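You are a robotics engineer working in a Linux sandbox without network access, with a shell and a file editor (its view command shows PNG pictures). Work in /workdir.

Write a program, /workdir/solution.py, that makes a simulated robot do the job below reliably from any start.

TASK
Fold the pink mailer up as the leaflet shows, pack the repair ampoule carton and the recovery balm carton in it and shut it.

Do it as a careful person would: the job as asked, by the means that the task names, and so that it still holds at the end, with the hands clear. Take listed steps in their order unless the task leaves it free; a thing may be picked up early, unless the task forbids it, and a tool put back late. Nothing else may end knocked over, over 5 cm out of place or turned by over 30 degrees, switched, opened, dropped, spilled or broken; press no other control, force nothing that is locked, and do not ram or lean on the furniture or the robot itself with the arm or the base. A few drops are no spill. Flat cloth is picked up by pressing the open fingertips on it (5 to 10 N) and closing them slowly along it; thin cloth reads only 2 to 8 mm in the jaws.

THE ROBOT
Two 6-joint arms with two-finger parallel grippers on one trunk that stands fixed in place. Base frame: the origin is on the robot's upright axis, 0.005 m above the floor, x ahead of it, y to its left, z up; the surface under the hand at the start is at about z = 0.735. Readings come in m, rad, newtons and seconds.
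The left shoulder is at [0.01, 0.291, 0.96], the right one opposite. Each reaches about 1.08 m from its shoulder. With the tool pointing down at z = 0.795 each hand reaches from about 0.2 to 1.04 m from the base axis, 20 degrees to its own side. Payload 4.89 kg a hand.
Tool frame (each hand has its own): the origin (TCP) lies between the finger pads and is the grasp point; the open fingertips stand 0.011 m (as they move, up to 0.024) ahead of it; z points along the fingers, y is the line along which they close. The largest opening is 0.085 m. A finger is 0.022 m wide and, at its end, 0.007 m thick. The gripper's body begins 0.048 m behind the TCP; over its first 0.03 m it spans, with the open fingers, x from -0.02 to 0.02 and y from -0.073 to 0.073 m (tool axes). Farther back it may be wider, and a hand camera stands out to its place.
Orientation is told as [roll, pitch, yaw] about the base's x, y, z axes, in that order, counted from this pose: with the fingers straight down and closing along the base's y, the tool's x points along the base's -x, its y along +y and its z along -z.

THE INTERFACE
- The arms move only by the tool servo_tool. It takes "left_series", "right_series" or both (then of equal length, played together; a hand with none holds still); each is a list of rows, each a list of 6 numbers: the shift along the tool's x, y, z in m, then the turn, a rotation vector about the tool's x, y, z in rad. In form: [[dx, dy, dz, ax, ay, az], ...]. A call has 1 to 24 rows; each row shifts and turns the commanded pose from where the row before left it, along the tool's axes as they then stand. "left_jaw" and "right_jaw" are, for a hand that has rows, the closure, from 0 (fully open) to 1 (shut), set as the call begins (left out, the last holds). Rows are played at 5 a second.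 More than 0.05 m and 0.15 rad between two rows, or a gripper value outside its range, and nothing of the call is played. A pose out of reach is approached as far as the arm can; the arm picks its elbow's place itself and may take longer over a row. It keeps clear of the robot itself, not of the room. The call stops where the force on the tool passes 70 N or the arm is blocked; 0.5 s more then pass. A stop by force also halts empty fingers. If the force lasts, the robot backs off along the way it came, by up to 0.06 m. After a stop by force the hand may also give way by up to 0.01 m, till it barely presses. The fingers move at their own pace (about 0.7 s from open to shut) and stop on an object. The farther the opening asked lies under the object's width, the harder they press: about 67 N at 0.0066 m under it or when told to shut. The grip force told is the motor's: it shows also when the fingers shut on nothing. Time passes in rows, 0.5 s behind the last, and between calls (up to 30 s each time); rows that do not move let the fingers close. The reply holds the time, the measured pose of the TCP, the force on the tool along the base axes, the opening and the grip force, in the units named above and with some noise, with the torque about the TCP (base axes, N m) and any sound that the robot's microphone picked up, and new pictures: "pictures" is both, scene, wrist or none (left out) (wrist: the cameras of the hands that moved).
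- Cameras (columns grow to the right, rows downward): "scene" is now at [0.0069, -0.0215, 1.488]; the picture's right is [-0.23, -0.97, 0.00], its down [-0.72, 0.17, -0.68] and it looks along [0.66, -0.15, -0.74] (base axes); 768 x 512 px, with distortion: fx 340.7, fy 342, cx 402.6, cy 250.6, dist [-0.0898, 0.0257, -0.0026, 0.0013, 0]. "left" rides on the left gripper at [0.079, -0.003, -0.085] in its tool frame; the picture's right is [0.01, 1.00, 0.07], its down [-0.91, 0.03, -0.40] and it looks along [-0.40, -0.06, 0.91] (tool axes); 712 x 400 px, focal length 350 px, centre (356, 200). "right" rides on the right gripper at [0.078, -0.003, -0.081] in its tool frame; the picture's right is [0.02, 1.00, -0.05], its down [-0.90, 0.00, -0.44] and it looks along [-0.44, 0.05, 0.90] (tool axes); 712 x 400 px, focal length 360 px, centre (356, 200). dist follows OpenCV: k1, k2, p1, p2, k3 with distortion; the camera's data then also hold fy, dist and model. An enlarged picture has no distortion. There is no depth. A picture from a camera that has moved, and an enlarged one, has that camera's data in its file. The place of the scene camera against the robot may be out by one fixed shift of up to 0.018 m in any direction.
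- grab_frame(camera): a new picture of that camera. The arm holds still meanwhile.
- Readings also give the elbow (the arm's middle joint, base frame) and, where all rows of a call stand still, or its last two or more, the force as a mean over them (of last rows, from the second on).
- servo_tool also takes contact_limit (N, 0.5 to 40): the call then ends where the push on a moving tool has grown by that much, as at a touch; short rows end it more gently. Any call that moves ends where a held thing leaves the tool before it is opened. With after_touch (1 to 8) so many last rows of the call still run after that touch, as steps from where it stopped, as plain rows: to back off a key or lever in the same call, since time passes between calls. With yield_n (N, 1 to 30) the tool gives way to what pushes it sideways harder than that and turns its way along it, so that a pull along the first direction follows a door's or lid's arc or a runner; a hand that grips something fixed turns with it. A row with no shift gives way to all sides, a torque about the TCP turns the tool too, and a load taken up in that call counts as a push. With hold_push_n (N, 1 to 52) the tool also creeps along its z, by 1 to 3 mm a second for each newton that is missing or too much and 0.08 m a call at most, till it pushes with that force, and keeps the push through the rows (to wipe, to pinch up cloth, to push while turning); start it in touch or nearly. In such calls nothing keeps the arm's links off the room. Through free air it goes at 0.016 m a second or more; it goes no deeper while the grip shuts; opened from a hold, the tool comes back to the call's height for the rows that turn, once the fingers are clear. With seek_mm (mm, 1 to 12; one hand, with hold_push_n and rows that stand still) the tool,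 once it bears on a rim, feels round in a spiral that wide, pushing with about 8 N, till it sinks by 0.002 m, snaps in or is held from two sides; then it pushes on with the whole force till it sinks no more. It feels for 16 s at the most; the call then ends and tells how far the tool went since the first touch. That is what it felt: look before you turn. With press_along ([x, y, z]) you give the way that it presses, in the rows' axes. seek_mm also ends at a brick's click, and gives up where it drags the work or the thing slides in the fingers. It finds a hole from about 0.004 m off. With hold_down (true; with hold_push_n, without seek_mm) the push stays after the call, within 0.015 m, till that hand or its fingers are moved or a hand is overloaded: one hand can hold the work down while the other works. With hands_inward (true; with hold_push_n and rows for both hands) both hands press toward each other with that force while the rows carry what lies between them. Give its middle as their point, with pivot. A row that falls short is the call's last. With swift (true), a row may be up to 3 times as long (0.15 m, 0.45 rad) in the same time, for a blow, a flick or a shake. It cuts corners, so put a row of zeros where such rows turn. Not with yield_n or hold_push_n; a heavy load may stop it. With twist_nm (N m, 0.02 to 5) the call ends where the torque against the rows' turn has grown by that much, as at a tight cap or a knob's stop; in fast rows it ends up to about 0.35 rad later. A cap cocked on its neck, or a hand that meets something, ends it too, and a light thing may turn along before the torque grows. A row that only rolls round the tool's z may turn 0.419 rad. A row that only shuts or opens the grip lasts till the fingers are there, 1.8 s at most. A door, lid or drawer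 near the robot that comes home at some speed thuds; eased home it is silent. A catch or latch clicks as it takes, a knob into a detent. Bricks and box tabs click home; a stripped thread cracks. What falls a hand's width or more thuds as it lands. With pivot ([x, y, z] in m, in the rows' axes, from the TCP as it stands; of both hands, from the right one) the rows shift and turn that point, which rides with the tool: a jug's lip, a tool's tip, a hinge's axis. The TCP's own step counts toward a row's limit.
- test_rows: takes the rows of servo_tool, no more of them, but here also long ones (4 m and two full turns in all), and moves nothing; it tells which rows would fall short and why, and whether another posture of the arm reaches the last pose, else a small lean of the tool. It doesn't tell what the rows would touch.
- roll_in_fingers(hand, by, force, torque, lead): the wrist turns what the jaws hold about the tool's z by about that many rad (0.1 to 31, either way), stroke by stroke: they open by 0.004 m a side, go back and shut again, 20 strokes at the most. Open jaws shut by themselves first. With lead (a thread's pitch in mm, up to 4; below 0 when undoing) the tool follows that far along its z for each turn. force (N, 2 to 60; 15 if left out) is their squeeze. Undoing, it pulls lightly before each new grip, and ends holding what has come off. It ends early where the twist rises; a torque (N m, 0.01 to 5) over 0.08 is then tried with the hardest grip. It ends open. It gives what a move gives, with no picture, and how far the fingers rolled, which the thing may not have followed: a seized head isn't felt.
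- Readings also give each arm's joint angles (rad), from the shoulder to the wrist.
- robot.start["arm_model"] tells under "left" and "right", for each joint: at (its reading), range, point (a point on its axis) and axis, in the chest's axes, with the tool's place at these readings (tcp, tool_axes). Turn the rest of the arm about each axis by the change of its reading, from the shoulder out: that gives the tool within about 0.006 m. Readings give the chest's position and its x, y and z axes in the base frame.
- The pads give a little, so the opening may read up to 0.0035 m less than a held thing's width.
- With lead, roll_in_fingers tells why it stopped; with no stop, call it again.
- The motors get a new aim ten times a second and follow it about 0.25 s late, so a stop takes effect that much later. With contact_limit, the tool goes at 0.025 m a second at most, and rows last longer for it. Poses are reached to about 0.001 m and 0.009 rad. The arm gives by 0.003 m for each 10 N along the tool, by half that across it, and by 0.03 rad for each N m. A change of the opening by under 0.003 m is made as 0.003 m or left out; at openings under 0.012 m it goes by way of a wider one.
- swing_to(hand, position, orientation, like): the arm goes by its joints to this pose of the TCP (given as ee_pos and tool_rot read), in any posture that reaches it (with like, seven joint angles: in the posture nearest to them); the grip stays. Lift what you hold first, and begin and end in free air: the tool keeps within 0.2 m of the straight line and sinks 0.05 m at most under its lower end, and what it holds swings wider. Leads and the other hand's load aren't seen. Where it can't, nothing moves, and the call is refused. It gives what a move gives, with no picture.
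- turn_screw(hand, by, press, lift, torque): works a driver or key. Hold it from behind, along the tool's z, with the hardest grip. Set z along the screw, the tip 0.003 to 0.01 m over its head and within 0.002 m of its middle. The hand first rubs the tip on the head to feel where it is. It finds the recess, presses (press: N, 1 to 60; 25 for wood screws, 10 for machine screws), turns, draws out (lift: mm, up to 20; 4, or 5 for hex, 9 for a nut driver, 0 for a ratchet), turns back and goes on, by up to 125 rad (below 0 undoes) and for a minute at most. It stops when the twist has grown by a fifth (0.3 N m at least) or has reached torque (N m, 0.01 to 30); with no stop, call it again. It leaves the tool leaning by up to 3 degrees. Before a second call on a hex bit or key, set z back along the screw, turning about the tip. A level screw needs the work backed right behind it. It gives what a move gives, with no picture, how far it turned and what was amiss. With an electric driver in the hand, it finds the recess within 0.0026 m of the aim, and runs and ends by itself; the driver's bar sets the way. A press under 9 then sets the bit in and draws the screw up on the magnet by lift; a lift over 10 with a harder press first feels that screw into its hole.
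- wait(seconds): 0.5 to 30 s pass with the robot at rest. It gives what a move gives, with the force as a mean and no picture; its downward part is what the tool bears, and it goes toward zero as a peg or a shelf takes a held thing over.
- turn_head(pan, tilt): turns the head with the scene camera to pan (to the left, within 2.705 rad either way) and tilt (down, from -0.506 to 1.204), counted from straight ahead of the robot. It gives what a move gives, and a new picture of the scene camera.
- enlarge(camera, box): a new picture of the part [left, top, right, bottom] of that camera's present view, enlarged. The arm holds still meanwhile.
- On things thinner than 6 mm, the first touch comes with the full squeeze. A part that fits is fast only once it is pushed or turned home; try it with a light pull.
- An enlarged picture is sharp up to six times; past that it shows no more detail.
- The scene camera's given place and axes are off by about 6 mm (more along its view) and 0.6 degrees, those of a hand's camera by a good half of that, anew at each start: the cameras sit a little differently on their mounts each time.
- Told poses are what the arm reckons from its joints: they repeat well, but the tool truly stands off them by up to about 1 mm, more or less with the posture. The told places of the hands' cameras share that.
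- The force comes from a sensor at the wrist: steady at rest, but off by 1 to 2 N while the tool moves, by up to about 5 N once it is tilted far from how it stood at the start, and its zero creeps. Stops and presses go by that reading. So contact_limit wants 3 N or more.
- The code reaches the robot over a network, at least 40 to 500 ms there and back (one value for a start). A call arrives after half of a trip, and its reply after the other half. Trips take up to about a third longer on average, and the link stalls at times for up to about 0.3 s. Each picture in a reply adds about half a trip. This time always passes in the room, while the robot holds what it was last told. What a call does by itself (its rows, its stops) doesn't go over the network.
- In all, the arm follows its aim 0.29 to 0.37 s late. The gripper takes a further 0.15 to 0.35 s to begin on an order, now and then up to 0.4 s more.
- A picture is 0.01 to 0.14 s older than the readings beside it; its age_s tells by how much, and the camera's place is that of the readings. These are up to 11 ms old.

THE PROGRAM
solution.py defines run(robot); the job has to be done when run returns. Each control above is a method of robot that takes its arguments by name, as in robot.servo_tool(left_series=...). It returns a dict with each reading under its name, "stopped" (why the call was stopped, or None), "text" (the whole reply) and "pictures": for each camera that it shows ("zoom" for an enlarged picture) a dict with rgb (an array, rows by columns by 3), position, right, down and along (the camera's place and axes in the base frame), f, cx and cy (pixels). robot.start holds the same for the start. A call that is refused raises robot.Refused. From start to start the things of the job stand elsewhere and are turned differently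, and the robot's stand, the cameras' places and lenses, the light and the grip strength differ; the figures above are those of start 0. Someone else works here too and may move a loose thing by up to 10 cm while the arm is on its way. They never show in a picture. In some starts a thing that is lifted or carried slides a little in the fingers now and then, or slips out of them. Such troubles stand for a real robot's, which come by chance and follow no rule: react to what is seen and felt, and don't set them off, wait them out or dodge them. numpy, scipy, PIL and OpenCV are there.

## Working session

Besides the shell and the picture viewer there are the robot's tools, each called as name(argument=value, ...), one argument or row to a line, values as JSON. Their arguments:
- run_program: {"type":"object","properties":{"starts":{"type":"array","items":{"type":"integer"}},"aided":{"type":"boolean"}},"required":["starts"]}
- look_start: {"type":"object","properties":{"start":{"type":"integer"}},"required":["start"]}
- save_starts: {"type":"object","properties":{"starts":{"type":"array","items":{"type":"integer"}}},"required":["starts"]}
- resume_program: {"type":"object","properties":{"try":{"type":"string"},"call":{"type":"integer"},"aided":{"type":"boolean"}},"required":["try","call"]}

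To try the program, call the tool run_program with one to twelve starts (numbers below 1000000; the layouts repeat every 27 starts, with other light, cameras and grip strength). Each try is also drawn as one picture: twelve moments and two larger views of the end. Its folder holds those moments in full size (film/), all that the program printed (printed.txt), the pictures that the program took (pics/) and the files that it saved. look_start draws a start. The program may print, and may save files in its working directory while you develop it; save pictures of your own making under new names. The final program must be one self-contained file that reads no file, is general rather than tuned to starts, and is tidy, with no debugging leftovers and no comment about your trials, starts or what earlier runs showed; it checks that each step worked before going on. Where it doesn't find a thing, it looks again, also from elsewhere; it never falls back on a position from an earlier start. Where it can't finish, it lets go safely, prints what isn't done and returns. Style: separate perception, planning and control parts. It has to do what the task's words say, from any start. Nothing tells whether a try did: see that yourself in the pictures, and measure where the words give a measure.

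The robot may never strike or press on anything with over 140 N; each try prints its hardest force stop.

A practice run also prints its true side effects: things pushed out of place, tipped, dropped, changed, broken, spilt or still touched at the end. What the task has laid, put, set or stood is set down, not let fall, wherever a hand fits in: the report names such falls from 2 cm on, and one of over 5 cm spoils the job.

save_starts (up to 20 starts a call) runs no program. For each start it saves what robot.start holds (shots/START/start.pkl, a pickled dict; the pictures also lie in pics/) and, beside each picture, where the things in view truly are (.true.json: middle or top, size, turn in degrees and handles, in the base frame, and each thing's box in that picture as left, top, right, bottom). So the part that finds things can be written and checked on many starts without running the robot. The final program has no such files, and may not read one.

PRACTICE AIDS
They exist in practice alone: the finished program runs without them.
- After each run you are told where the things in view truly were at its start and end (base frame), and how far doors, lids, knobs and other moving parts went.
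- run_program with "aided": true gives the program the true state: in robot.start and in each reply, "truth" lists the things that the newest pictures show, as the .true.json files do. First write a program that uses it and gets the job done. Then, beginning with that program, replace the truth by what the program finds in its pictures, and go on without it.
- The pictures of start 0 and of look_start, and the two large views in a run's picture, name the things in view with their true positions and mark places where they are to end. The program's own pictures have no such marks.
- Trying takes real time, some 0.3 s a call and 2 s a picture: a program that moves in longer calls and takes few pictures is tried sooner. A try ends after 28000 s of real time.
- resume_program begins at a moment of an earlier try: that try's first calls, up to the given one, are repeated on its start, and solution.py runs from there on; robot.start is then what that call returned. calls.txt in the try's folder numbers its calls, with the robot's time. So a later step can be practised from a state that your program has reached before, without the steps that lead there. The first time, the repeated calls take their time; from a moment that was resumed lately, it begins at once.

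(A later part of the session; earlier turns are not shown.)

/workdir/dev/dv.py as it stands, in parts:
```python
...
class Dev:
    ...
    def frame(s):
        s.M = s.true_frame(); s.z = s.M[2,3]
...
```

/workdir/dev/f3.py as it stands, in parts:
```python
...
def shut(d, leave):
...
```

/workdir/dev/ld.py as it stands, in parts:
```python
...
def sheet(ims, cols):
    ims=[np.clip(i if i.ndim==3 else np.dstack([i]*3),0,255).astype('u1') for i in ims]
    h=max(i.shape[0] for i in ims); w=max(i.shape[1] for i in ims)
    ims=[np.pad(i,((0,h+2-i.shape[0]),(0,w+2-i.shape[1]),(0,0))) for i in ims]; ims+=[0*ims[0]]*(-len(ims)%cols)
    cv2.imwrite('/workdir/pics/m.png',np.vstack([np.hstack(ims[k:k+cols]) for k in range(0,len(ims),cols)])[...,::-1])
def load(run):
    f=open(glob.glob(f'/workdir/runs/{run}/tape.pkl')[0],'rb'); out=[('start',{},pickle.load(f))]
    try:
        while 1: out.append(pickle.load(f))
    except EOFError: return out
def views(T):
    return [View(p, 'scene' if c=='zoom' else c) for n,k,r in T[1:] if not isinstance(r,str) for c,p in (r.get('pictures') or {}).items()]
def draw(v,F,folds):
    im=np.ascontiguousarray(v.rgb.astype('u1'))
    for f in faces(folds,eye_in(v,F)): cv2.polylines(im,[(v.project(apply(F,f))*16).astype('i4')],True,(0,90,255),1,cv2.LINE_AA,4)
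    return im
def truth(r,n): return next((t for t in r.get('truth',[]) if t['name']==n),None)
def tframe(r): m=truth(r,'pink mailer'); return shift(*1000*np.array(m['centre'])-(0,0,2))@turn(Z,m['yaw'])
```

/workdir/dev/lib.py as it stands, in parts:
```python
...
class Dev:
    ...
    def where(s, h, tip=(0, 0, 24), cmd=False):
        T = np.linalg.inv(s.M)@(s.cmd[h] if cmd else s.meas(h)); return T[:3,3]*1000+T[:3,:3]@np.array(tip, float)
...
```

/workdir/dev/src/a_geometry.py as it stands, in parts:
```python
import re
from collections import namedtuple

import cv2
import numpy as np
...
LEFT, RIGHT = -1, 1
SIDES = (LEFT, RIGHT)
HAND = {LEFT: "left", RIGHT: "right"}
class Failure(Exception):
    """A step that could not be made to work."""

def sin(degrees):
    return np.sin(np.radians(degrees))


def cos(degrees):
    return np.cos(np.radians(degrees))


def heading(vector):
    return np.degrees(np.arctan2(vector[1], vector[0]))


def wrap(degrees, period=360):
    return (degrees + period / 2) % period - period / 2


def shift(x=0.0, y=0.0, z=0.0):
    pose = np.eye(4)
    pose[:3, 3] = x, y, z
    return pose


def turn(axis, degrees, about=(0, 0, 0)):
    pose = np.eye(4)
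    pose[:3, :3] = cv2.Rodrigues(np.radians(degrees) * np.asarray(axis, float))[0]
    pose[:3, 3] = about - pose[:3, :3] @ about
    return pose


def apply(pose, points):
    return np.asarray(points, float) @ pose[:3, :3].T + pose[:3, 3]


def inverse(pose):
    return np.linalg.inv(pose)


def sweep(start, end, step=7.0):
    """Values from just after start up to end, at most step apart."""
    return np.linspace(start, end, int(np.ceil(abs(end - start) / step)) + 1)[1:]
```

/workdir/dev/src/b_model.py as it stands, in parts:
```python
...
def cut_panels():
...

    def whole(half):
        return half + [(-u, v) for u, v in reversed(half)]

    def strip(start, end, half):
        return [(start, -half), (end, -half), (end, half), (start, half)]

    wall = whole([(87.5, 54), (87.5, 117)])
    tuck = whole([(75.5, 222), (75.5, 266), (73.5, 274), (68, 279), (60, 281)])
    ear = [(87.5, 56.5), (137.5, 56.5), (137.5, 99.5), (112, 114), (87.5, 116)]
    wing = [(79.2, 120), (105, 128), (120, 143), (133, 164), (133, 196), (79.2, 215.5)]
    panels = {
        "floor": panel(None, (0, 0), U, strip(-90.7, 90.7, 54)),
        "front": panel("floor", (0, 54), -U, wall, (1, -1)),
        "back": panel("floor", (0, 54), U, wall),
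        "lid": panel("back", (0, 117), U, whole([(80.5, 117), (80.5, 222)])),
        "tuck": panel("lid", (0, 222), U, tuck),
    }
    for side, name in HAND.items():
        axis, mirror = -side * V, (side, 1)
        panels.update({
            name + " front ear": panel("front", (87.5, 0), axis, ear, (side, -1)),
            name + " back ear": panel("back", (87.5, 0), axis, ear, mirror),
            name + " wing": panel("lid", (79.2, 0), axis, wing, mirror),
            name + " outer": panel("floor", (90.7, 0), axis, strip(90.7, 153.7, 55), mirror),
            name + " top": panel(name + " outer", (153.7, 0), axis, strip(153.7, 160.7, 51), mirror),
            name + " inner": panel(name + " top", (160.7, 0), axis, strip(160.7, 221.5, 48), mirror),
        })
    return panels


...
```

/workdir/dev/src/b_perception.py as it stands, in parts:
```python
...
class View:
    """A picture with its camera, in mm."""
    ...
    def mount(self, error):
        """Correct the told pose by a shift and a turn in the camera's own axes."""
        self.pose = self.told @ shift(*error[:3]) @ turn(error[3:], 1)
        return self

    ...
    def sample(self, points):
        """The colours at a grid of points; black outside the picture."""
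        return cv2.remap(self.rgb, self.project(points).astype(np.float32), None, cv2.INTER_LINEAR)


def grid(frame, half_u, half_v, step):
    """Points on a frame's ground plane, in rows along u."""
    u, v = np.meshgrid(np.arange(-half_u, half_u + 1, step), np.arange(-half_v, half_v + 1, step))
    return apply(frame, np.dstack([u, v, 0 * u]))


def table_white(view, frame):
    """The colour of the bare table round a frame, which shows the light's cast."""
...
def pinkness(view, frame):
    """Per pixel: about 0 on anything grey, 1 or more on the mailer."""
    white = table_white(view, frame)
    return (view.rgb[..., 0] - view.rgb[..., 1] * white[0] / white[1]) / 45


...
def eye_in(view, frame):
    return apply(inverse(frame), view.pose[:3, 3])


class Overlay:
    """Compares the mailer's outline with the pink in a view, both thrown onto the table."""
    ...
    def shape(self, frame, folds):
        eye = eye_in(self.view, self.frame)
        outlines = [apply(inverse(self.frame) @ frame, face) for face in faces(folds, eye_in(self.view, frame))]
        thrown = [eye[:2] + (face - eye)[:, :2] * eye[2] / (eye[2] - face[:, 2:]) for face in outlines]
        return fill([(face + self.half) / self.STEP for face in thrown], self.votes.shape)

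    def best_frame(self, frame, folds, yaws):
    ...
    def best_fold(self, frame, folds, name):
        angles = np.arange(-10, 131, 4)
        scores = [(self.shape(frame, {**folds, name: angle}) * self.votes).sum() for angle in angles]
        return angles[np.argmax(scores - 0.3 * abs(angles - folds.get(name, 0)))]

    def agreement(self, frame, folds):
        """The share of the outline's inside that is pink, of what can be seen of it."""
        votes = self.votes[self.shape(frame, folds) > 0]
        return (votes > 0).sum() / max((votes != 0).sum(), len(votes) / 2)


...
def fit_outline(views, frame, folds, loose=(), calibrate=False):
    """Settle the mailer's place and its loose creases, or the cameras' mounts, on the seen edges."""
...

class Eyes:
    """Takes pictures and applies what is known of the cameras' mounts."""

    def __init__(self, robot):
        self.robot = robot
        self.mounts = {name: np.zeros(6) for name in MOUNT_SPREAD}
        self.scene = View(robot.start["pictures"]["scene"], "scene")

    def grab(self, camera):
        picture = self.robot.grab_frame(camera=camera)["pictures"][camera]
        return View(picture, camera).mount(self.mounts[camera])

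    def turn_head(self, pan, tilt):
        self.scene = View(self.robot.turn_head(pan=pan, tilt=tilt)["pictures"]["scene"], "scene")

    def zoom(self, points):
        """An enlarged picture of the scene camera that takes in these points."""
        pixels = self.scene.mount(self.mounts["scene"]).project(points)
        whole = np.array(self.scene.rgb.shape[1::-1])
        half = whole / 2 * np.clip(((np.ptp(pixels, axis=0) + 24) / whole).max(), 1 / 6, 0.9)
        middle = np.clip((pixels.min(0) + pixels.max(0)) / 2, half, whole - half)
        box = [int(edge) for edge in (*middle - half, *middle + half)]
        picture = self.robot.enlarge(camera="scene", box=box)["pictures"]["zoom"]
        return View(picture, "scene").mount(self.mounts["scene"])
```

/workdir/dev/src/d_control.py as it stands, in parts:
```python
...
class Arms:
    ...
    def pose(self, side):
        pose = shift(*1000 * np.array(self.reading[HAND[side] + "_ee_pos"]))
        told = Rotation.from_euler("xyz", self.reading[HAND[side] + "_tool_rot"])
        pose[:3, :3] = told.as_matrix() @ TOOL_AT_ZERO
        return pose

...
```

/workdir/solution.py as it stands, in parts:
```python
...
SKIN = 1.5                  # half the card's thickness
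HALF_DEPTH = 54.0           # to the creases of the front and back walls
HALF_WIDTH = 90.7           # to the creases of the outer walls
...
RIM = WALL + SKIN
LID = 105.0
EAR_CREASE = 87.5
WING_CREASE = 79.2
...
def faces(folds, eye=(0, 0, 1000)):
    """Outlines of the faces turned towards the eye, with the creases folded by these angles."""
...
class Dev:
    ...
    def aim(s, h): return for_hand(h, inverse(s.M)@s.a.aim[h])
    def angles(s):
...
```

View /workdir/pics/m.png

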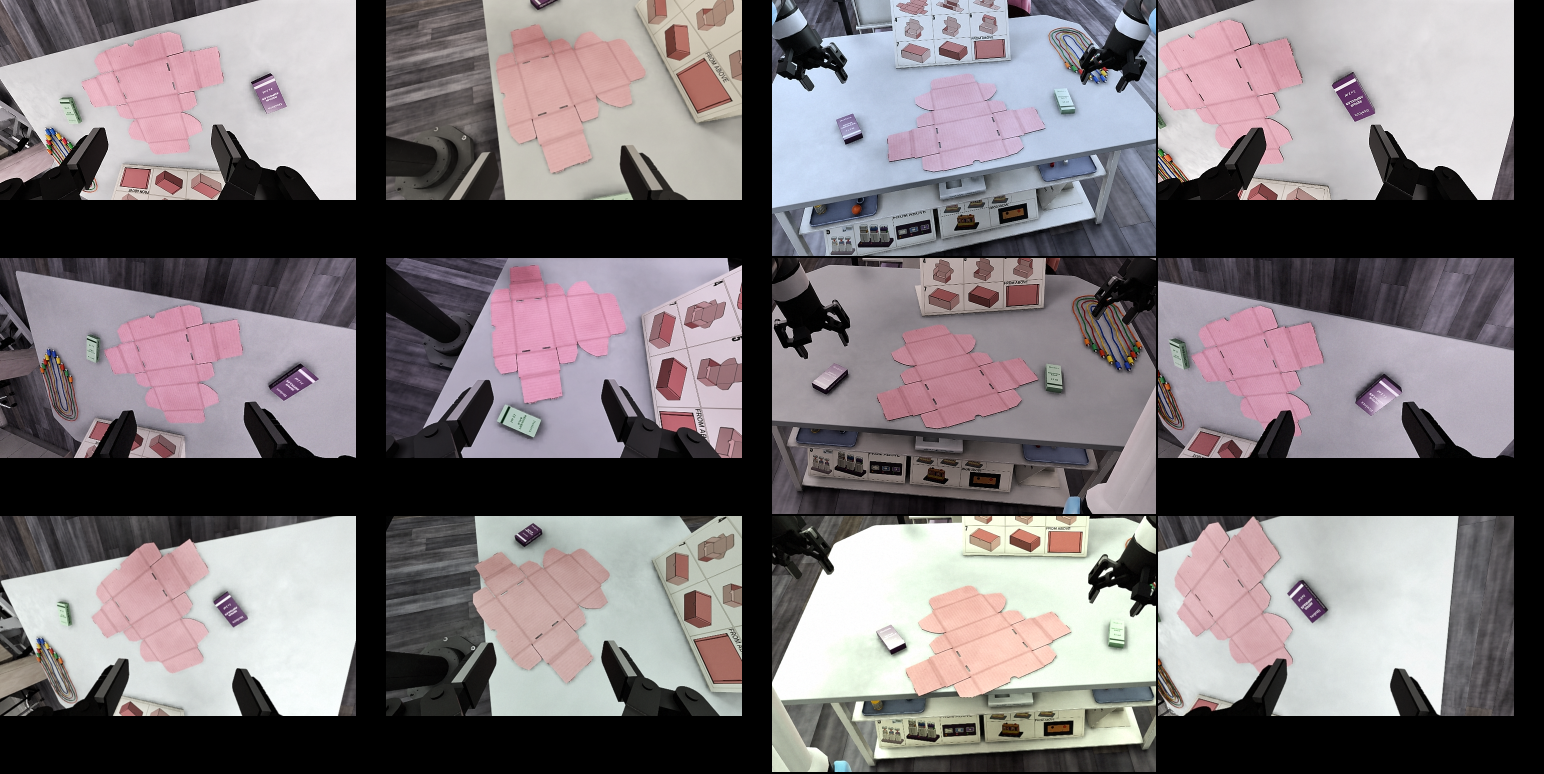

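View /workdir/pics/n.png

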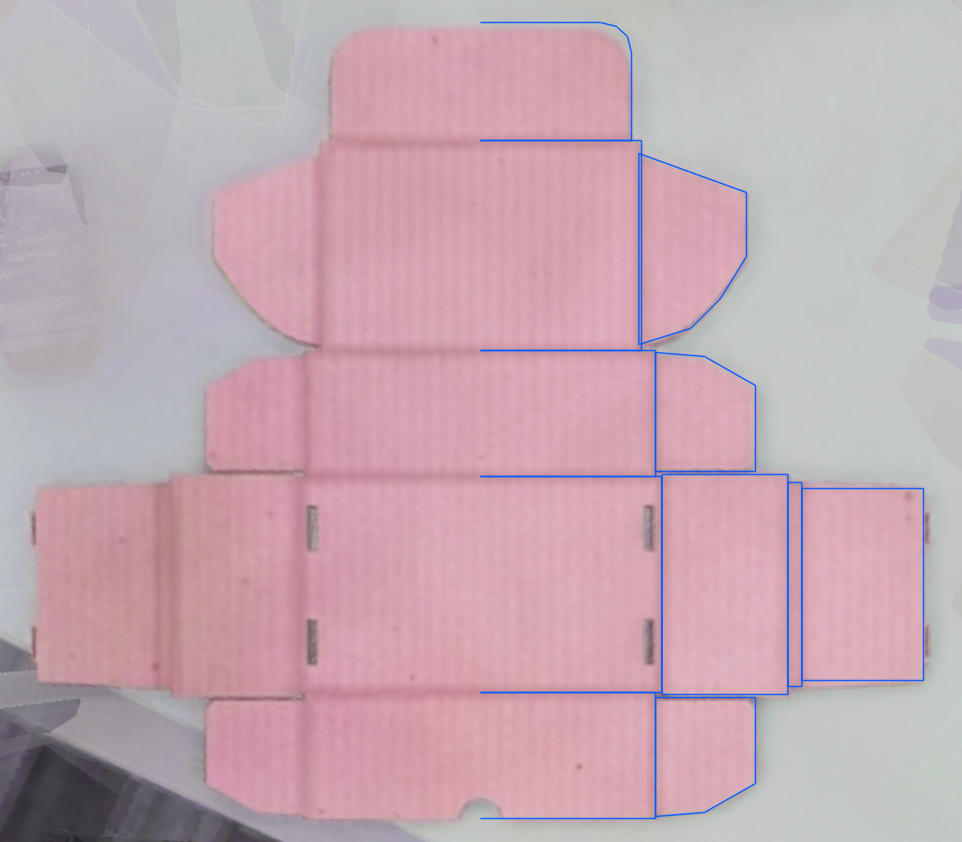

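```bash
cd /workdir; for r in 018 019 020 021; do echo == $r; grep -v "snap" runs/${r}_start0/printed.txt | cut -c1-120 | awk -v r=$r '{n=$1+0} (r=="018"&&n<40)||(r=="019"&&n>=36&&n<52)||(r=="020"&&n>=52&&n<72)||(r=="021"&&n<93)'; done
```

```text
== 018
7 slid: lF-1,3,7 w0.0 rF-0,3,9 w0.0  @-2,5,-0 y0.4 t0
10 seesaw: lF-1,-4,5 w0.0 rF-1,0,-0 w0.0 FW=-4 @-0,-6,27 y-0.1 t23
11 under: lF-1,-4,5 w0.0 rF-1,0,-0 w0.0  @-0,-6,27 y-0.1 t23
12 released: lF-1,-4,3 w0.0 rF-1,-0,-0 w0.0 FW=-1 LFE=2 RWing=1 @-0,-4,19 y-0.3 t14
18 held: lF-1,-3,30 w0.0 rF-0,0,-2 w0.0 BW=12 FW=1 L=4 RWing=32 @-1,-3,-0 y0.8 t0
19 arc25: lF-1,-3,30 w0.0 rF2,0,-3 w0.0 BW=23 L=6 RWing=40 @-1,-3,-0 y1.0 t0
20 arc40: lF-1,-3,30 w0.0 rF0,2,-2 w0.0 BW=37 RWing=42 @-1,-3,-0 y1.0 t0
21 arc65: lF-1,-3,30 w0.0 rF0,1,-2 w0.0 BW=61 RWing=41 @-1,-3,-0 y1.0 t0
22 arc90: lF-2,-2,30 w0.0 rF0,2,1 w0.0 BW=85 L=8 RWing=33 @-1,-3,-0 y1.0 t0
23 arc115: lF-1,-3,30 w0.0 rF-1,2,-1 w0.0 BW=112 L=6 RWing=22 @-1,-3,-0 y1.0 t0
24 arc137: lF-1,-3,30 w0.0 rF-0,4,2 w0.0 BW=136 RBE=-2 RWing=20 @-1,-3,-0 y1.2 t0
26 back: lF-1,-3,30 w0.0 rF-1,0,0 w0.0 BW=70 LBE=-1 L=2 RBE=-1 @-1,-3,-0 y1.0 t0
27 over: lF-2,-5,29 w0.0 rF0,10,7 w0.0 BW=140 L=0 RBE=-10 @-2,-4,-0 y0.4 t0
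28 back: lF-2,-5,31 w0.0 rF-1,-0,-0 w0.0 BW=70 L=1 RBE=-1 @-2,-4,-0 y0.3 t0
29 over: lF-2,-6,29 w0.0 rF-1,10,8 w0.0 BW=141 L=-0 RBE=-10 @-1,-4,-0 y0.3 t0
30 back: lF-2,-6,31 w0.0 rF-1,0,0 w0.0 BW=73 L=1 RBE=-1 @-1,-4,-0 y0.2 t0
33 around: lF0,-2,3 w30.0 rF-1,-0,-0 w0.0  @-0,0,-0 y0.0 t0
34 gripped: lF0,-2,7 w3.3 rF-1,-0,-0 w0.0 BW=72 FW=-1 @0,0,-0 y-0.0 t0
35 arc20: lF1,-1,6 w3.3 rF-1,-0,-0 w0.0 FW=18 @0,0,-0 y-0.1 t0
36 arc50: lF1,-1,6 w3.3 rF-1,-0,-0 w0.0 BW=70 FW=48 @0,1,-0 y-0.2 t0
37 arc90: lF2,1,8 w3.3 rF-1,-0,-0 w0.0 FW=89 @1,-0,-0 y-0.2 t0
38 arc120: lF2,2,6 w2.7 rF-1,-0,-0 w0.0 BW=69 FW=120 @1,-2,-0 y-0.3 t0
== 019
42 pushed: lF2,0,8 w2.7 rF-1,-0,-0 w0.0 BW=68 @-0,0,-0 y-0.0 t0
44 ear45: rF-0,-1,0 w0.0 RFE=41 @-1,2,-0 y0.6 t0
45 ear130: rF0,0,0 w0.0 RFE=130 @-0,1,-0 y0.2 t0
46 back: rF-1,0,-0 w0.0 RFE=65 @0,1,-0 y0.1 t0
48 ear45: rF1,1,0 w0.0 BW=80 RBE=44 @0,-0,-0 y-0.2 t0
49 ear130: rF0,-0,0 w0.0 BW=76 RBE=128 @-0,1,-0 y0.2 t0
50 back: rF-1,-0,-0 w0.0 BW=71 RBE=64 @-0,1,-0 y-0.0 t0
== 020
53 tilted: lF1,1,1 w3.3 rF-1,-0,-0 w85.2 FW=84 LIW=1 LOW=2 LWT=1 @-1,1,17 y-0.0 t8
55 lowered: lF2,2,7 w2.7 rF-0,-0,-0 w85.2 FW=90 LOW=1 RIW=4 ROW=8 RWT=4 @-0,1,-0 y0.1 t0
57 arc30: lF1,0,7 w3.3 rF-0,-0,-1 w85.2 FW=65 RIW=7 ROW=25 RWT=8 @-1,1,-0 y0.3 t0
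58 arc60: lF1,0,7 w3.3 rF-0,0,-1 w85.2 ROW=54 @-1,1,-0 y0.5 t0
59 arc80: lF1,0,7 w3.3 rF0,-0,0 w85.2 BW=66 RBE=81 RFE=81 ROW=74 @-1,1,-0 y0.4 t0
60 arc100: lF-1,-1,9 w3.3 rF1,0,-0 w85.2 RBE=94 RFE=94 RIW=8 ROW=92 RWT=10 @-1,2,-0 y0.5 t0
62 arc30: lF2,-1,10 w3.3 rF-1,-0,0 w85.2 LIW=1 RBE=71 RFE=74 RIW=1 ROW=43 RWT=1 @0,1,-0 y0.2 t0
65 up60: lF2,-0,8 w3.3 rF0,0,0 w38.4 RBE=74 ROW=60 @-0,1,-0 y0.2 t0
66 up90: lF1,1,7 w3.3 rF1,0,-0 w38.4 RBE=88 RFE=88 RIW=4 ROW=88 RWT=5 @-1,1,-0 y0.3 t0
67 upright: lF-0,0,7 w3.3 rF1,0,0 w38.4 FW=91 RFE=89 @0,1,-0 y-0.2 t0
68 over40: lF-2,1,4 w2.7 rF2,0,1 w38.4 RBE=91 RIW=13 ROW=90 RWT=21 @-1,1,-0 y-0.0 t0
69 over80: lF0,-0,9 w2.7 rF1,0,2 w38.4 RBE=94 RWT=55 @-1,1,-0 y0.1 t0
70 over110: lF1,1,6 w2.7 rF1,-1,7 w38.7 RBE=96 RIW=35 RWT=63 @-0,1,-0 y0.1 t0
71 down: lF-1,2,3 w2.7 rF6,-1,14 w39.6 BW=64 RBE=93 RIW=92 RWT=53 @-1,2,-0 y0.2 t0
== 021
54 both: lF1,-1,8 w2.7 rF-2,1,0 w2.7  @0,1,-0 y0.1 t0
56 swapped: lF1,1,1 w30.0 rF-1,0,0 w2.7  @0,1,-0 y0.2 t0
58 ear: lF-1,3,1 w30.0 LFE=166 @0,0,-0 y0.4 t0
59 ear: lF-1,3,3 w30.0 LFE=167 @0,0,1 y0.5 t0
60 back: lF1,1,2 w30.0 LFE=90 @0,1,1 y0.1 t0
62 ear: lF0,1,2 w30.0 BW=66 LBE=147 @1,1,1 y-0.2 t1
63 ear: lF-0,0,2 w30.0 BW=62 LBE=145 @1,1,1 y-0.0 t0
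64 back: lF1,1,1 w30.0 LBE=79 LFE=71 @0,1,1 y0.2 t0
66 tilted: lF1,1,2 w84.9 rF-1,0,0 w2.7 FW=82 ROW=6 @2,-0,17 y0.3 t10
68 lowered: lF1,1,1 w84.9 rF-1,0,1 w2.7 FW=89 LIW=3 LOW=7 LWT=3 ROW=1 @0,1,1 y0.0 t0
70 up: lF-0,2,2 w84.9 rF-0,0,2 w2.7 FW=65 LBE=97 LFE=98 LIW=7 LOW=94 LWT=8 @1,1,-0 y-0.1 t0
72 upright: lF2,1,2 w84.9 rF-1,-1,1 w3.3 FW=89 LBE=79 LFE=90 LIW=1 LOW=43 LWT=1 @0,1,-0 y0.0 t0
75 both: lF1,3,2 w3.3 rF-0,-1,1 w2.7  @0,1,-0 y-0.0 t0
77 swapped: lF1,2,2 w2.7 rF-1,0,0 w30.0  @1,0,-0 y0.0 t0
79 tilted: lF2,1,2 w2.7 rF-1,0,0 w85.2  @-2,0,14 y-0.0 t8
81 lowered: lF1,2,3 w2.7 rF-1,-0,-1 w85.2 RIW=3 ROW=8 RWT=4 @-0,1,1 y-0.2 t0
83 up: lF1,-1,8 w2.7 rF1,0,0 w85.2 FW=64 RBE=94 RFE=94 RIW=8 ROW=92 RWT=10 @-1,1,-0 y-0.0 t0
85 upright: lF2,-1,12 w3.3 rF-0,-0,-0 w85.2 BW=63 FW=90 RBE=71 RFE=84 RIW=1 ROW=37 RWT=1 @0,0,-0 y-0.4 t0
87 touch: lF1,1,5 w2.7 rF0,-1,4 w25.5  @-1,1,-0 y-0.0 t0
88 drag18: lF3,1,7 w2.7 rF1,-1,3 w26.1 BW=71 RBE=81 @-1,1,-0 y-0.1 t0
89 drag25: lF-1,1,5 w2.7 rF0,-1,4 w26.1 BW=78 RBE=87 RWing=15 @-1,1,-0 y0.0 t0
90 drag33.5: lF0,1,6 w2.7 rF1,-1,6 w25.5 BW=83 L=-3 RBE=89 RWing=10 @-1,1,-0 y0.3 t0
91 press: lF-0,2,5 w2.7 rF0,-1,11 w26.1 LOW=42 RWing=9 @-0,1,-0 y0.2 t0
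  !105 STOP stopped in row 2 (left hand): the held thing left the tool; the comman
```

```bash
cd /workdir/dev; python3 - <<'E'
s=open('src/b_model.py').read()
s=s.replace("(75.5, 266), (73.5, 274), (68, 279), (60, 281)])","(75.5, 259), (72.5, 269), (65.5, 276), (56, 278.5)])")
s=s.replace("wing = [(79.2, 120), (105, 128), (120, 143), (133, 164), (133, 196), (79.2, 215.5)]",
"wing = [(79.2, 118.5), (93, 122), (105, 129), (120, 143), (133.3, 164), (133.3, 196), (79.2, 215)]\n    inner = [(160.7, -51), (221.5, -48), (221.5, 48), (160.7, 51)]")
s=s.replace("strip(160.7, 221.5, 48)","inner")
open('src/b_model.py','w').write(s)
s=open('src/b_perception.py').read()
s=s.replace("eye[2] / (eye[2] - face[:, 2:]) for face in outlines]","eye[2] / np.maximum(eye[2] - face[:, 2:], 20)\n                  for face in outlines]")
s=s.replace("class Eyes:",'''def find_table_edge(views, frame):
    """The frame on the table's front edge nearest to frame, its v into the table; or None."""
    depth, found = 320, []
    for yaw in np.arange(-125, -55, 0.5):
        across = shift(*frame[:3, 3]) @ turn(Z, yaw) @ shift(y=-depth / 2)
        points = grid(across, 300, depth / 2, 1)[:, ::10]
        light = np.hstack([view.sample(points).mean(-1) for view in views])
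        rises = np.clip(light[2:] - light[:-2], 0, 60) * (np.roll(light, 4, axis=0)[1:-1] > 0)
        strength = rises.mean(1)
        found.append((strength.max(), across @ shift(y=strength.argmax() + 1 - depth / 2)))
    strength, edge = max(found, key=lambda item: item[0])
    return edge if strength > 8 else None


def purple(red, green, blue):
    return np.minimum(red, blue) - green - 1.5 * np.maximum(red - blue, 0)


def light_green(red, green, blue):
    return green - np.maximum(red, blue)


CARTONS = {"repair ampoule carton": purple, "recovery balm carton": light_green}
CARTON_HEIGHT = 19.0

Carton = namedtuple("Carton", "frame width length")


def find_carton(view, frame, colour, half=(700, 450)):
    """The largest patch of a carton's colour round a frame, as a box with its length along v; or None."""
    step = 0.5 if max(half) < 200 else 2.0
    points = grid(frame @ shift(z=CARTON_HEIGHT), *half, step)
    tint = colour(*np.moveaxis(view.sample(points) / table_white(view, frame), -1, 0))
    tint = cv2.GaussianBlur(tint, (0, 0), 1 / step)
    broad = cv2.blur(np.clip(tint, -0.05, 0.2), (int(30 / step),) * 2)
    if broad.max() < 0.04:
        return None
    mask = np.uint8(tint > 0.55 * broad.max())
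    mask = cv2.morphologyEx(mask, cv2.MORPH_OPEN, np.ones((int(3 / step),) * 2))
    bridge = cv2.getStructuringElement(cv2.MORPH_ELLIPSE, (int(16 / step) + 1,) * 2)
    labels = ndimage.label(cv2.dilate(mask, bridge))[0]
    patch = points[(labels == labels.flat[broad.argmax()]) & (mask > 0)]
    if len(patch) * step ** 2 < 500:
        return None
    _, sides, yaw = cv2.minAreaRect(np.float32(patch[:, :2]))
    yaw = wrap(yaw + 90 * (sides[0] > sides[1]) + 90, 180) - 90
    below = shift(*view.pose[:2, 3], frame[2, 3]) @ turn(Z, yaw)
    local = apply(inverse(below), patch)[:, :2]
    low, high = local.min(0), local.max(0)
    # A side that faces the camera is seen down to its foot on the table.
    foot = 1 / (1 - CARTON_HEIGHT / eye_in(view, frame)[2])
    low, high = np.where(low > 0, low * foot, low), np.where(high < 0, high * foot, high)
    return Carton(below @ shift(*(low + high) / 2), *(high - low)) if max(high - low) < 140 else None


class Eyes:''')
open('src/b_perception.py','w').write(s)
E
python3 - <<'E'
from ld import *
import time
for i in (1,6,11):
    T=load(f'030_start{i}'); vs=views(T); F=tframe(T[0][2])
    f=fit_outline(vs[:5],F,{},calibrate=True); F=f.frame; D=inverse(tframe(T[0][2]))@F; print(i,D[:3,3],heading(D[:,0]),f.misfit)
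    for v in vs: v.mount(f.mounts[v.camera])
    for k in ([2],[3],[0],[2,3]):
        t=time.time(); E=inverse(F)@find_table_edge([vs[j] for j in k],F); print('  edge',E[:2,3],round(heading(E[:,0]),1),round(time.time()-t,1))
    for n,c in CARTONS.items():
        t=truth(T[0][2],n); print(' ',n,t['size'])
        for k in (0,1,5,6,7):
            C=find_carton(vs[k],F,c); print('   ',k,C and (C.frame[:2,3]-1000*np.array(t['centre'][:2]),round(wrap(heading(C.frame[:,0])-t['yaw'],180)),round(C.width),round(C.length)))
E
```

```text
1 [0.35 0.29 0.  ] -1.0328077527333341 0.3269419838708434
  edge [  -8.29 -136.75] -3.5 0.9
  edge [  -8.35 -137.75] -3.5 0.9
  edge [  -8.35 -137.75] -3.5 0.7
  edge [  -8.35 -137.75] -3.5 1.1
  repair ampoule carton [0.049, 0.096, 0.019]
    0 (array([5.26, 1.37]), -1, 48, 89)
    1 (array([2.83, 5.61]), 3, 41, 88)
    5 (array([6.03, 0.83]), -1, 49, 89)
    6 (array([ 2.46, -1.26]), -1, 45, 93)
    7 None
  recovery balm carton [0.042, 0.101, 0.019]
    0 (array([170.47, -60.31]), 16, -6, 21)
    1 (array([-30.09,  -3.21]), 1, 42, 47)
    5 None
    6 (array([165.93, -58.03]), -66, 26, -12)
    7 (array([-1.64, -1.37]), 1, 42, 99)
6 [-0.17 -0.63  0.  ] -0.05594237199298223 0.2858781751356405
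  edge [ -67.06 -144.17] -24.9 0.9
  edge [ -67.06 -144.17] -24.9 0.9
  edge [ -67.48 -145.08] -24.9 0.9
  edge [ -67.06 -144.17] -24.9 1.3
  repair ampoule carton [0.049, 0.095, 0.02]
    0 (array([4.16, 4.46]), 0, 37, 95)
    1 (array([ 5.73, 10.54]), -1, 27, 89)
    5 (array([ 1.59, -0.34]), 1, 47, 95)
    6 (array([ 3.69, -0.05]), 0, 42, 89)
    7 (array([18.02, 12.77]), -2, 14, 61)
  recovery balm carton [0.04, 0.094, 0.018]
    0 (array([0.05, 0.68]), -1, 36, 88)
    1 (array([-0.4 ,  0.62]), -1, 39, 90)
    5 (array([-0.88,  0.01]), -1, 37, 88)
    6 (array([-1.64,  2.66]), -1, 34, 85)
    7 (array([-0.26, -0.09]), 0, 37, 92)
11 [-0.27  0.11  0.  ] -0.0464086975798693 0.31253243834672906
  edge [ -56.02 -115.09] -26.0 0.8
  edge [ -56.02 -115.09] -26.0 0.7
  edge [ -56.46 -115.99] -26.0 0.7
  edge [ -56.02 -115.09] -26.0 1.0
  repair ampoule carton [0.044, 0.087, 0.019]
    0 (array([ 1.22, -0.13]), 0, 41, 83)
    1 (array([2.32, 6.22]), 0, 37, 72)
    5 None
    6 (array([ 1.63, -2.28]), -1, 35, 85)
    7 (array([ 3.16, 15.24]), -1, 26, 61)
  recovery balm carton [0.038, 0.091, 0.018]
    0 (array([ 226.39, -105.9 ]), -49, 22, -9)
    1 (array([-0.56,  0.59]), 0, 37, 88)
    5 (array([-3.19,  0.04]), -1, 39, 86)
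    6 None
    7 (array([-0.27, -0.73]), 0, 38, 88)
```

```bash
cd /workdir/dev; python3 - <<'E'
s=open('src/b_perception.py').read()
s=s.replace("if broad.max() < 0.04:","if broad.max() < 0.03:")
s=s.replace("""    return Carton(below @ shift(*(low + high) / 2), *(high - low)) if max(high - low) < 140 else None
""","""    width, length = high - low
    if not (14 < width < 62 and 70 < length < 120):
        return None
    return Carton(below @ shift(*(low + high) / 2), width, length)
""")
open('src/b_perception.py','w').write(s)
E
mkdir -p old; mv src/c_tool.py src/d_control.py old/
cat > src/c_planning.py <<'E'
# ============================================================================
# Planning
# ============================================================================
# Poses of the tool in the mailer's frame, written for the right hand and mirrored for the left.

OPEN, SHUT = 85.0, 0.0
ORIGIN, TIP, HEEL, TOE = (0, 0, 0), (0, 0, 24), (-11, 0, 24), (11, 0, 24)
PAD = 6.5


def finger_reach(opening):
    """How far the fingertips stand ahead of the tool's origin."""
    return np.sqrt(57.49 ** 2 - (opening / 2 - 5.7) ** 2) - 33.1


def tool(out=0.0, front=0.0, spin=90.0):
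    """An attitude: pointing down, with the camera spun from the robot's side (0) to the other
    hand's (90), then leaning out to the hand's own side and to the front."""
    down = np.eye(4)
    down[:3, :3] = np.column_stack([-V, -U, -Z])
    return turn(U, front) @ turn(V, out) @ turn(Z, -spin) @ down


def put(point, attitude, tip):
    """The pose with that attitude whose own point tip lies at point."""
    return shift(*point) @ attitude @ shift(*-np.asarray(tip, float))


def touch(point, normal, attitude):
    """The pose in which the shut fingertips touch a surface at that point."""
    facing = attitude[:3, :3].T @ normal
    half = np.array([TOE[0], PAD])
    contact = -half * np.clip(facing[:2] / 0.3, -1, 1)
    overlap = half @ np.abs(facing[:2]) + contact @ facing[:2]
    return put(point + overlap * normal, attitude, (*contact, TIP[2]))


def for_hand(side, pose):
    return np.diag([side, 1, 1, 1]) @ pose @ np.diag([1, side, 1, 1])


def arc(pose_at, *angles, step=7.0):
    """The poses along a fold that runs through these angles."""
    return [pose_at(angle) for start, end in zip(angles, angles[1:]) for angle in sweep(start, end, step)]


PARKED = put((300, -60, 180), tool(15, spin=0), TIP)
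OVERVIEW = put((150, -60, 310), tool(15, spin=0), TIP)
SIDE_VIEW = put((210, 60, 270), tool(45), TIP)
LOOKOUTS = (PARKED, shift(20, 110, 60) @ PARKED, OVERVIEW, shift(120, 0, 80) @ PARKED)


# --- Sliding the blank until its front wall overhangs the table

EDGE_DISTANCE = 70.0


def on_side_flap(height):
    return put((125, 0, height), tool(20), HEEL)


def work_place(edge, obstacles):
    """The place along the table's edge that leaves room beside the blank and suits both arms."""
    def cost(place):
        spots = [apply(inverse(place), obstacle) for obstacle in obstacles]
        crowding = [max(0, np.interp(v, (40, 150, 300), (335, 270, 220)) - abs(u)) for u, v, _ in spots]
        return np.sum(np.square(crowding)) + (0.15 * place[1, 3]) ** 2

    return min((edge @ shift(along, EDGE_DISTANCE) for along in range(-120, 121, 5)), key=cost)


# --- Back wall

FROM_FRONT = turn(Z, 15) @ tool(front=60, spin=0)


def on_overhang(height):
    return put((30, -104 + 3 * (height < -10), height), FROM_FRONT, TOE)


def on_floor(height):
    return put((-10, -20, height), FROM_FRONT, TOE)


def under_wing(u):
    return put((u, 182, 24), tool(64), TOE)


def under_lid(angle):
    flat = (68, np.interp(angle, (65, 100), (182, 165)), 0)
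    clearance = (0, 13 * sin(angle), max(0, -11 * cos(angle)))
    return put(apply(turn(U, angle, (0, HALF_DEPTH, SKIN)), flat) + clearance, tool(64), TOE)


# --- Front wall, by which the mailer is also held

WALL_GAP = 30.0


def on_front_wall(angle=90.0, radius=59.0):
    upright = put((45, -HALF_DEPTH, SKIN + radius), tool(50), ORIGIN)
    return turn(U, 90 - angle, (0, -HALF_DEPTH, SKIN)) @ upright


# --- Ears

FRONT, BACK = -1, 1


def behind_ear(end, angle, radius=38.0):
    upright = (EAR_CREASE + radius * cos(angle) + SKIN * sin(angle),
               end * (HALF_DEPTH - radius * sin(angle) + 11 * cos(angle)), 24)
    lean, swerve = (12, 25 * np.clip((angle - 60) / 80, 0, 1)) if end == BACK else (0, 0)
    u, v, z = apply(turn(U, -lean, (0, HALF_DEPTH, SKIN)), upright)
    return put((u, v, max(z, 24)), turn(Z, -swerve) @ tool(45), TOE)


EARS_GAP = 26.0


def on_ears(back_wall, radius=61.0):
    """One fingertip on each ear of a side; the back one draws its ear and the back wall upright."""
    angle = back_wall - np.interp(back_wall, (70, 90), (53, 56.5))
    point = (np.interp(back_wall, (70, 78, 90), (96, 87, 85)),
             HALF_DEPTH - radius * sin(angle), SKIN + radius * cos(angle))
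    return put(point, tool(15), (0, EARS_GAP / 2 + PAD, finger_reach(EARS_GAP)))


# --- Side walls

def scoop(u, height):
    """The lower finger of the open hand as a shovel."""
    return put((u, 0, height), tool(45, spin=0), (0, -OPEN / 2, finger_reach(OPEN)))


def under_side_flap(angle):
    return scoop(HALF_WIDTH + 112 * cos(angle) + SKIN * sin(angle), SKIN + 112 * sin(angle))


ROLL_GAP = 48.0
PINCHES = ((29, 24, 0), (26, 15, 0), (20, 15, 1), (14, 20, 2), (14, 24, -1), (7, 24, -1))


def inner_finger(u, height):
    return put((u, 0, height), tool(spin=0), (0, ROLL_GAP / 2 + 5, finger_reach(ROLL_GAP) - 5))


def against_side_flap(angle):
    return inner_finger(99 + 131 * cos(angle), 131 * sin(angle) - 24)


def over_wall_top(angle):
    return inner_finger(HALF_WIDTH - 7 * sin(angle / 2) - 34 * sin(angle) + 8.5 * cos(angle),
                        RIM + 7 * cos(angle / 2) + 34 * cos(angle) + 8.5 * sin(angle))


def astride_side_wall(gap, height, lean):
    """The outer finger lies against the outer wall while the inner one closes in."""
    return put((HALF_WIDTH + 2, 0, height), tool(lean, spin=0), (0, -gap / 2, finger_reach(gap)))


def on_wall_top(height):
    return put((84, 0, height), tool(spin=0), TIP)


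# --- Cartons (in the carton's frame, the same for both hands)

CARTON_VIEW = put((0, 30, 110), tool(spin=0), TIP)


def carton_grip(carton):
    return put((0, -14, 5), tool(spin=0), (0, 0, finger_reach(carton.width)))


def berth(side, carton, push, height):
    """A carton's place against the back wall, rolled so that the knuckles clear the side wall."""
    place = shift(side * 35, HALF_DEPTH - SKIN - carton.length / 2 + push, height)
    return place @ turn(V, -side * 13, (-side * carton.width / 2, 0, 0))


# --- Lid

WING_GAP, WING_PINCH = 70.0, 10.0


def behind_wing(angle):
    point = (WING_CREASE + 40 * cos(angle) + 6 * sin(angle), HALF_DEPTH - 40 * sin(angle) + 6 * cos(angle), RIM + 50)
    return put(point, tool(65), (0, -WING_GAP / 2 - 3, finger_reach(WING_GAP) - 4))


def astride_lid(gap):
    return put((48, HALF_DEPTH + SKIN, RIM + 50), tool(65), (0, gap / 2, finger_reach(gap) - 4))


def along_lid(lean):
    return np.array([0, -sin(lean), cos(lean)])


def off_lid(lean):
    return np.array([0, cos(lean), sin(lean)])


def lid_point(lid, radius):
    return (0, HALF_DEPTH, RIM) + radius * along_lid(lid)


def on_tuck(lid, tuck, attitude=None):
    lean = lid + tuck
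    if attitude is None:
        attitude = tool(np.interp(lean, (110, 160), (42, 30)), np.clip(lean - 125, -15, 20), spin=0)
    return touch(lid_point(lid, LID) + 45 * along_lid(lean) + SKIN * off_lid(lean), off_lid(lean), attitude)


def behind_lid(lid):
    attitude = tool(40, np.clip(lid - 45, -25, 10), spin=0)
    return touch(lid_point(lid, 30) + SKIN * off_lid(lid), off_lid(lid), attitude)


def on_lid(lid):
    return touch(lid_point(lid, 92) + (25, 0, SKIN), Z, tool(30, 20, spin=0))


E
cat > src/d_control.py <<'E'
# ============================================================================
# Control
# ============================================================================

TOOL_AT_ZERO = np.diag([-1.0, 1.0, -1.0])
MAX_ROWS = 24


class Arms:
    """Moves both hands through poses in the base frame and keeps the newest readings."""

    def __init__(self, robot):
        self.robot = robot
        self.reading = robot.start
        self.aim = {side: self.pose(side) for side in SIDES}
        self.clicks = 0

    def pose(self, side):
        pose = shift(*1000 * np.array(self.reading[HAND[side] + "_ee_pos"]))
        told = Rotation.from_euler("xyz", self.reading[HAND[side] + "_tool_rot"])
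        pose[:3, :3] = told.as_matrix() @ TOOL_AT_ZERO
        return pose

    def force(self, side):
        return np.array(self.reading[HAND[side] + "_force"])

    def opening(self, side):
        return 1000 * self.reading[HAND[side] + "_width"]

    def squeeze(self, side):
        return self.reading[HAND[side] + "_grasp_force"]

    def move(self, paths, jaws=None, step=45.0, rest=0, carrying=False, **options):
        """Play one pose or a list of poses per hand, at most step mm a row; jaws are openings in mm.

        Returns False if a touch that was asked for ended the move.
        """
        jaws = jaws or {}
        tracks = self._interpolate({**{side: self.aim[side] for side in jaws}, **paths}, step, rest)
        while len(next(iter(tracks.values()))) > 1:
            order = {HAND[side] + "_series": self._rows(track[:MAX_ROWS + 1]) for side, track in tracks.items()}
            order.update({HAND[side] + "_jaw": float(1 - gap / OPEN) for side, gap in jaws.items()})
            self.reading = self.robot.servo_tool(**order, **options)
            stop, text = self.reading["stopped"], self.reading["text"]
            self.clicks += "".join(re.findall("heard:.*", text)).count("click")
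            if stop:
                row = int(re.search(r"row (\d+)", stop + " row 1").group(1))
                ahead = {**self.aim, **{side: track[min(row, len(track) - 1):] for side, track in tracks.items()}}
                self.aim = {side: self.pose(side) for side in SIDES}
                if "contact_limit" in options and "changed" in stop:
                    return False
                if carrying or "left the tool" not in stop:
                    raise Failure("a move " + stop)
                # Card that springs away from the pads also counts as having left the tool.
                tracks = self._interpolate(ahead, step, rest)
                continue
            for side, track in tracks.items():
                tracks[side] = track = track[min(MAX_ROWS, len(track) - 1):]
                self.aim[side] = self.pose(side) if HAND[side] + " hand out of reach" in text else track[0]
            for side, track in tracks.items():
                if np.linalg.norm(track[0][:3, 3] - self.aim[side][:3, 3]) > 30:
                    raise Failure(f"the {HAND[side]} hand cannot reach its place")
                track[0] = self.aim[side]
        return True

    def _interpolate(self, paths, step, rest):
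        paths = {side: np.reshape(path, (-1, 4, 4)) for side, path in paths.items()}
        tracks = {side: [self.aim[side]] for side in paths}
        for index in range(max(map(len, paths.values()))):
            legs, count = {}, 1
            for side, path in paths.items():
                leg = inverse(tracks[side][-1]) @ path[min(index, len(path) - 1)]
                spin = Rotation.from_matrix(leg[:3, :3]).as_rotvec(degrees=True)
                legs[side] = tracks[side][-1], leg[:3, 3], spin
                size = max(np.linalg.norm(leg[:3, 3]) / step, np.linalg.norm(spin) / 8)
                count = max(count, int(np.ceil(size - 1e-6)))
            for side, (start, way, spin) in legs.items():
                tracks[side] += [start @ shift(*way * part) @ turn(spin, part)
                                 for part in np.arange(1, count + 1) / count]
        return {side: track + track[-1:] * rest for side, track in tracks.items()}

    @staticmethod
    def _rows(track):
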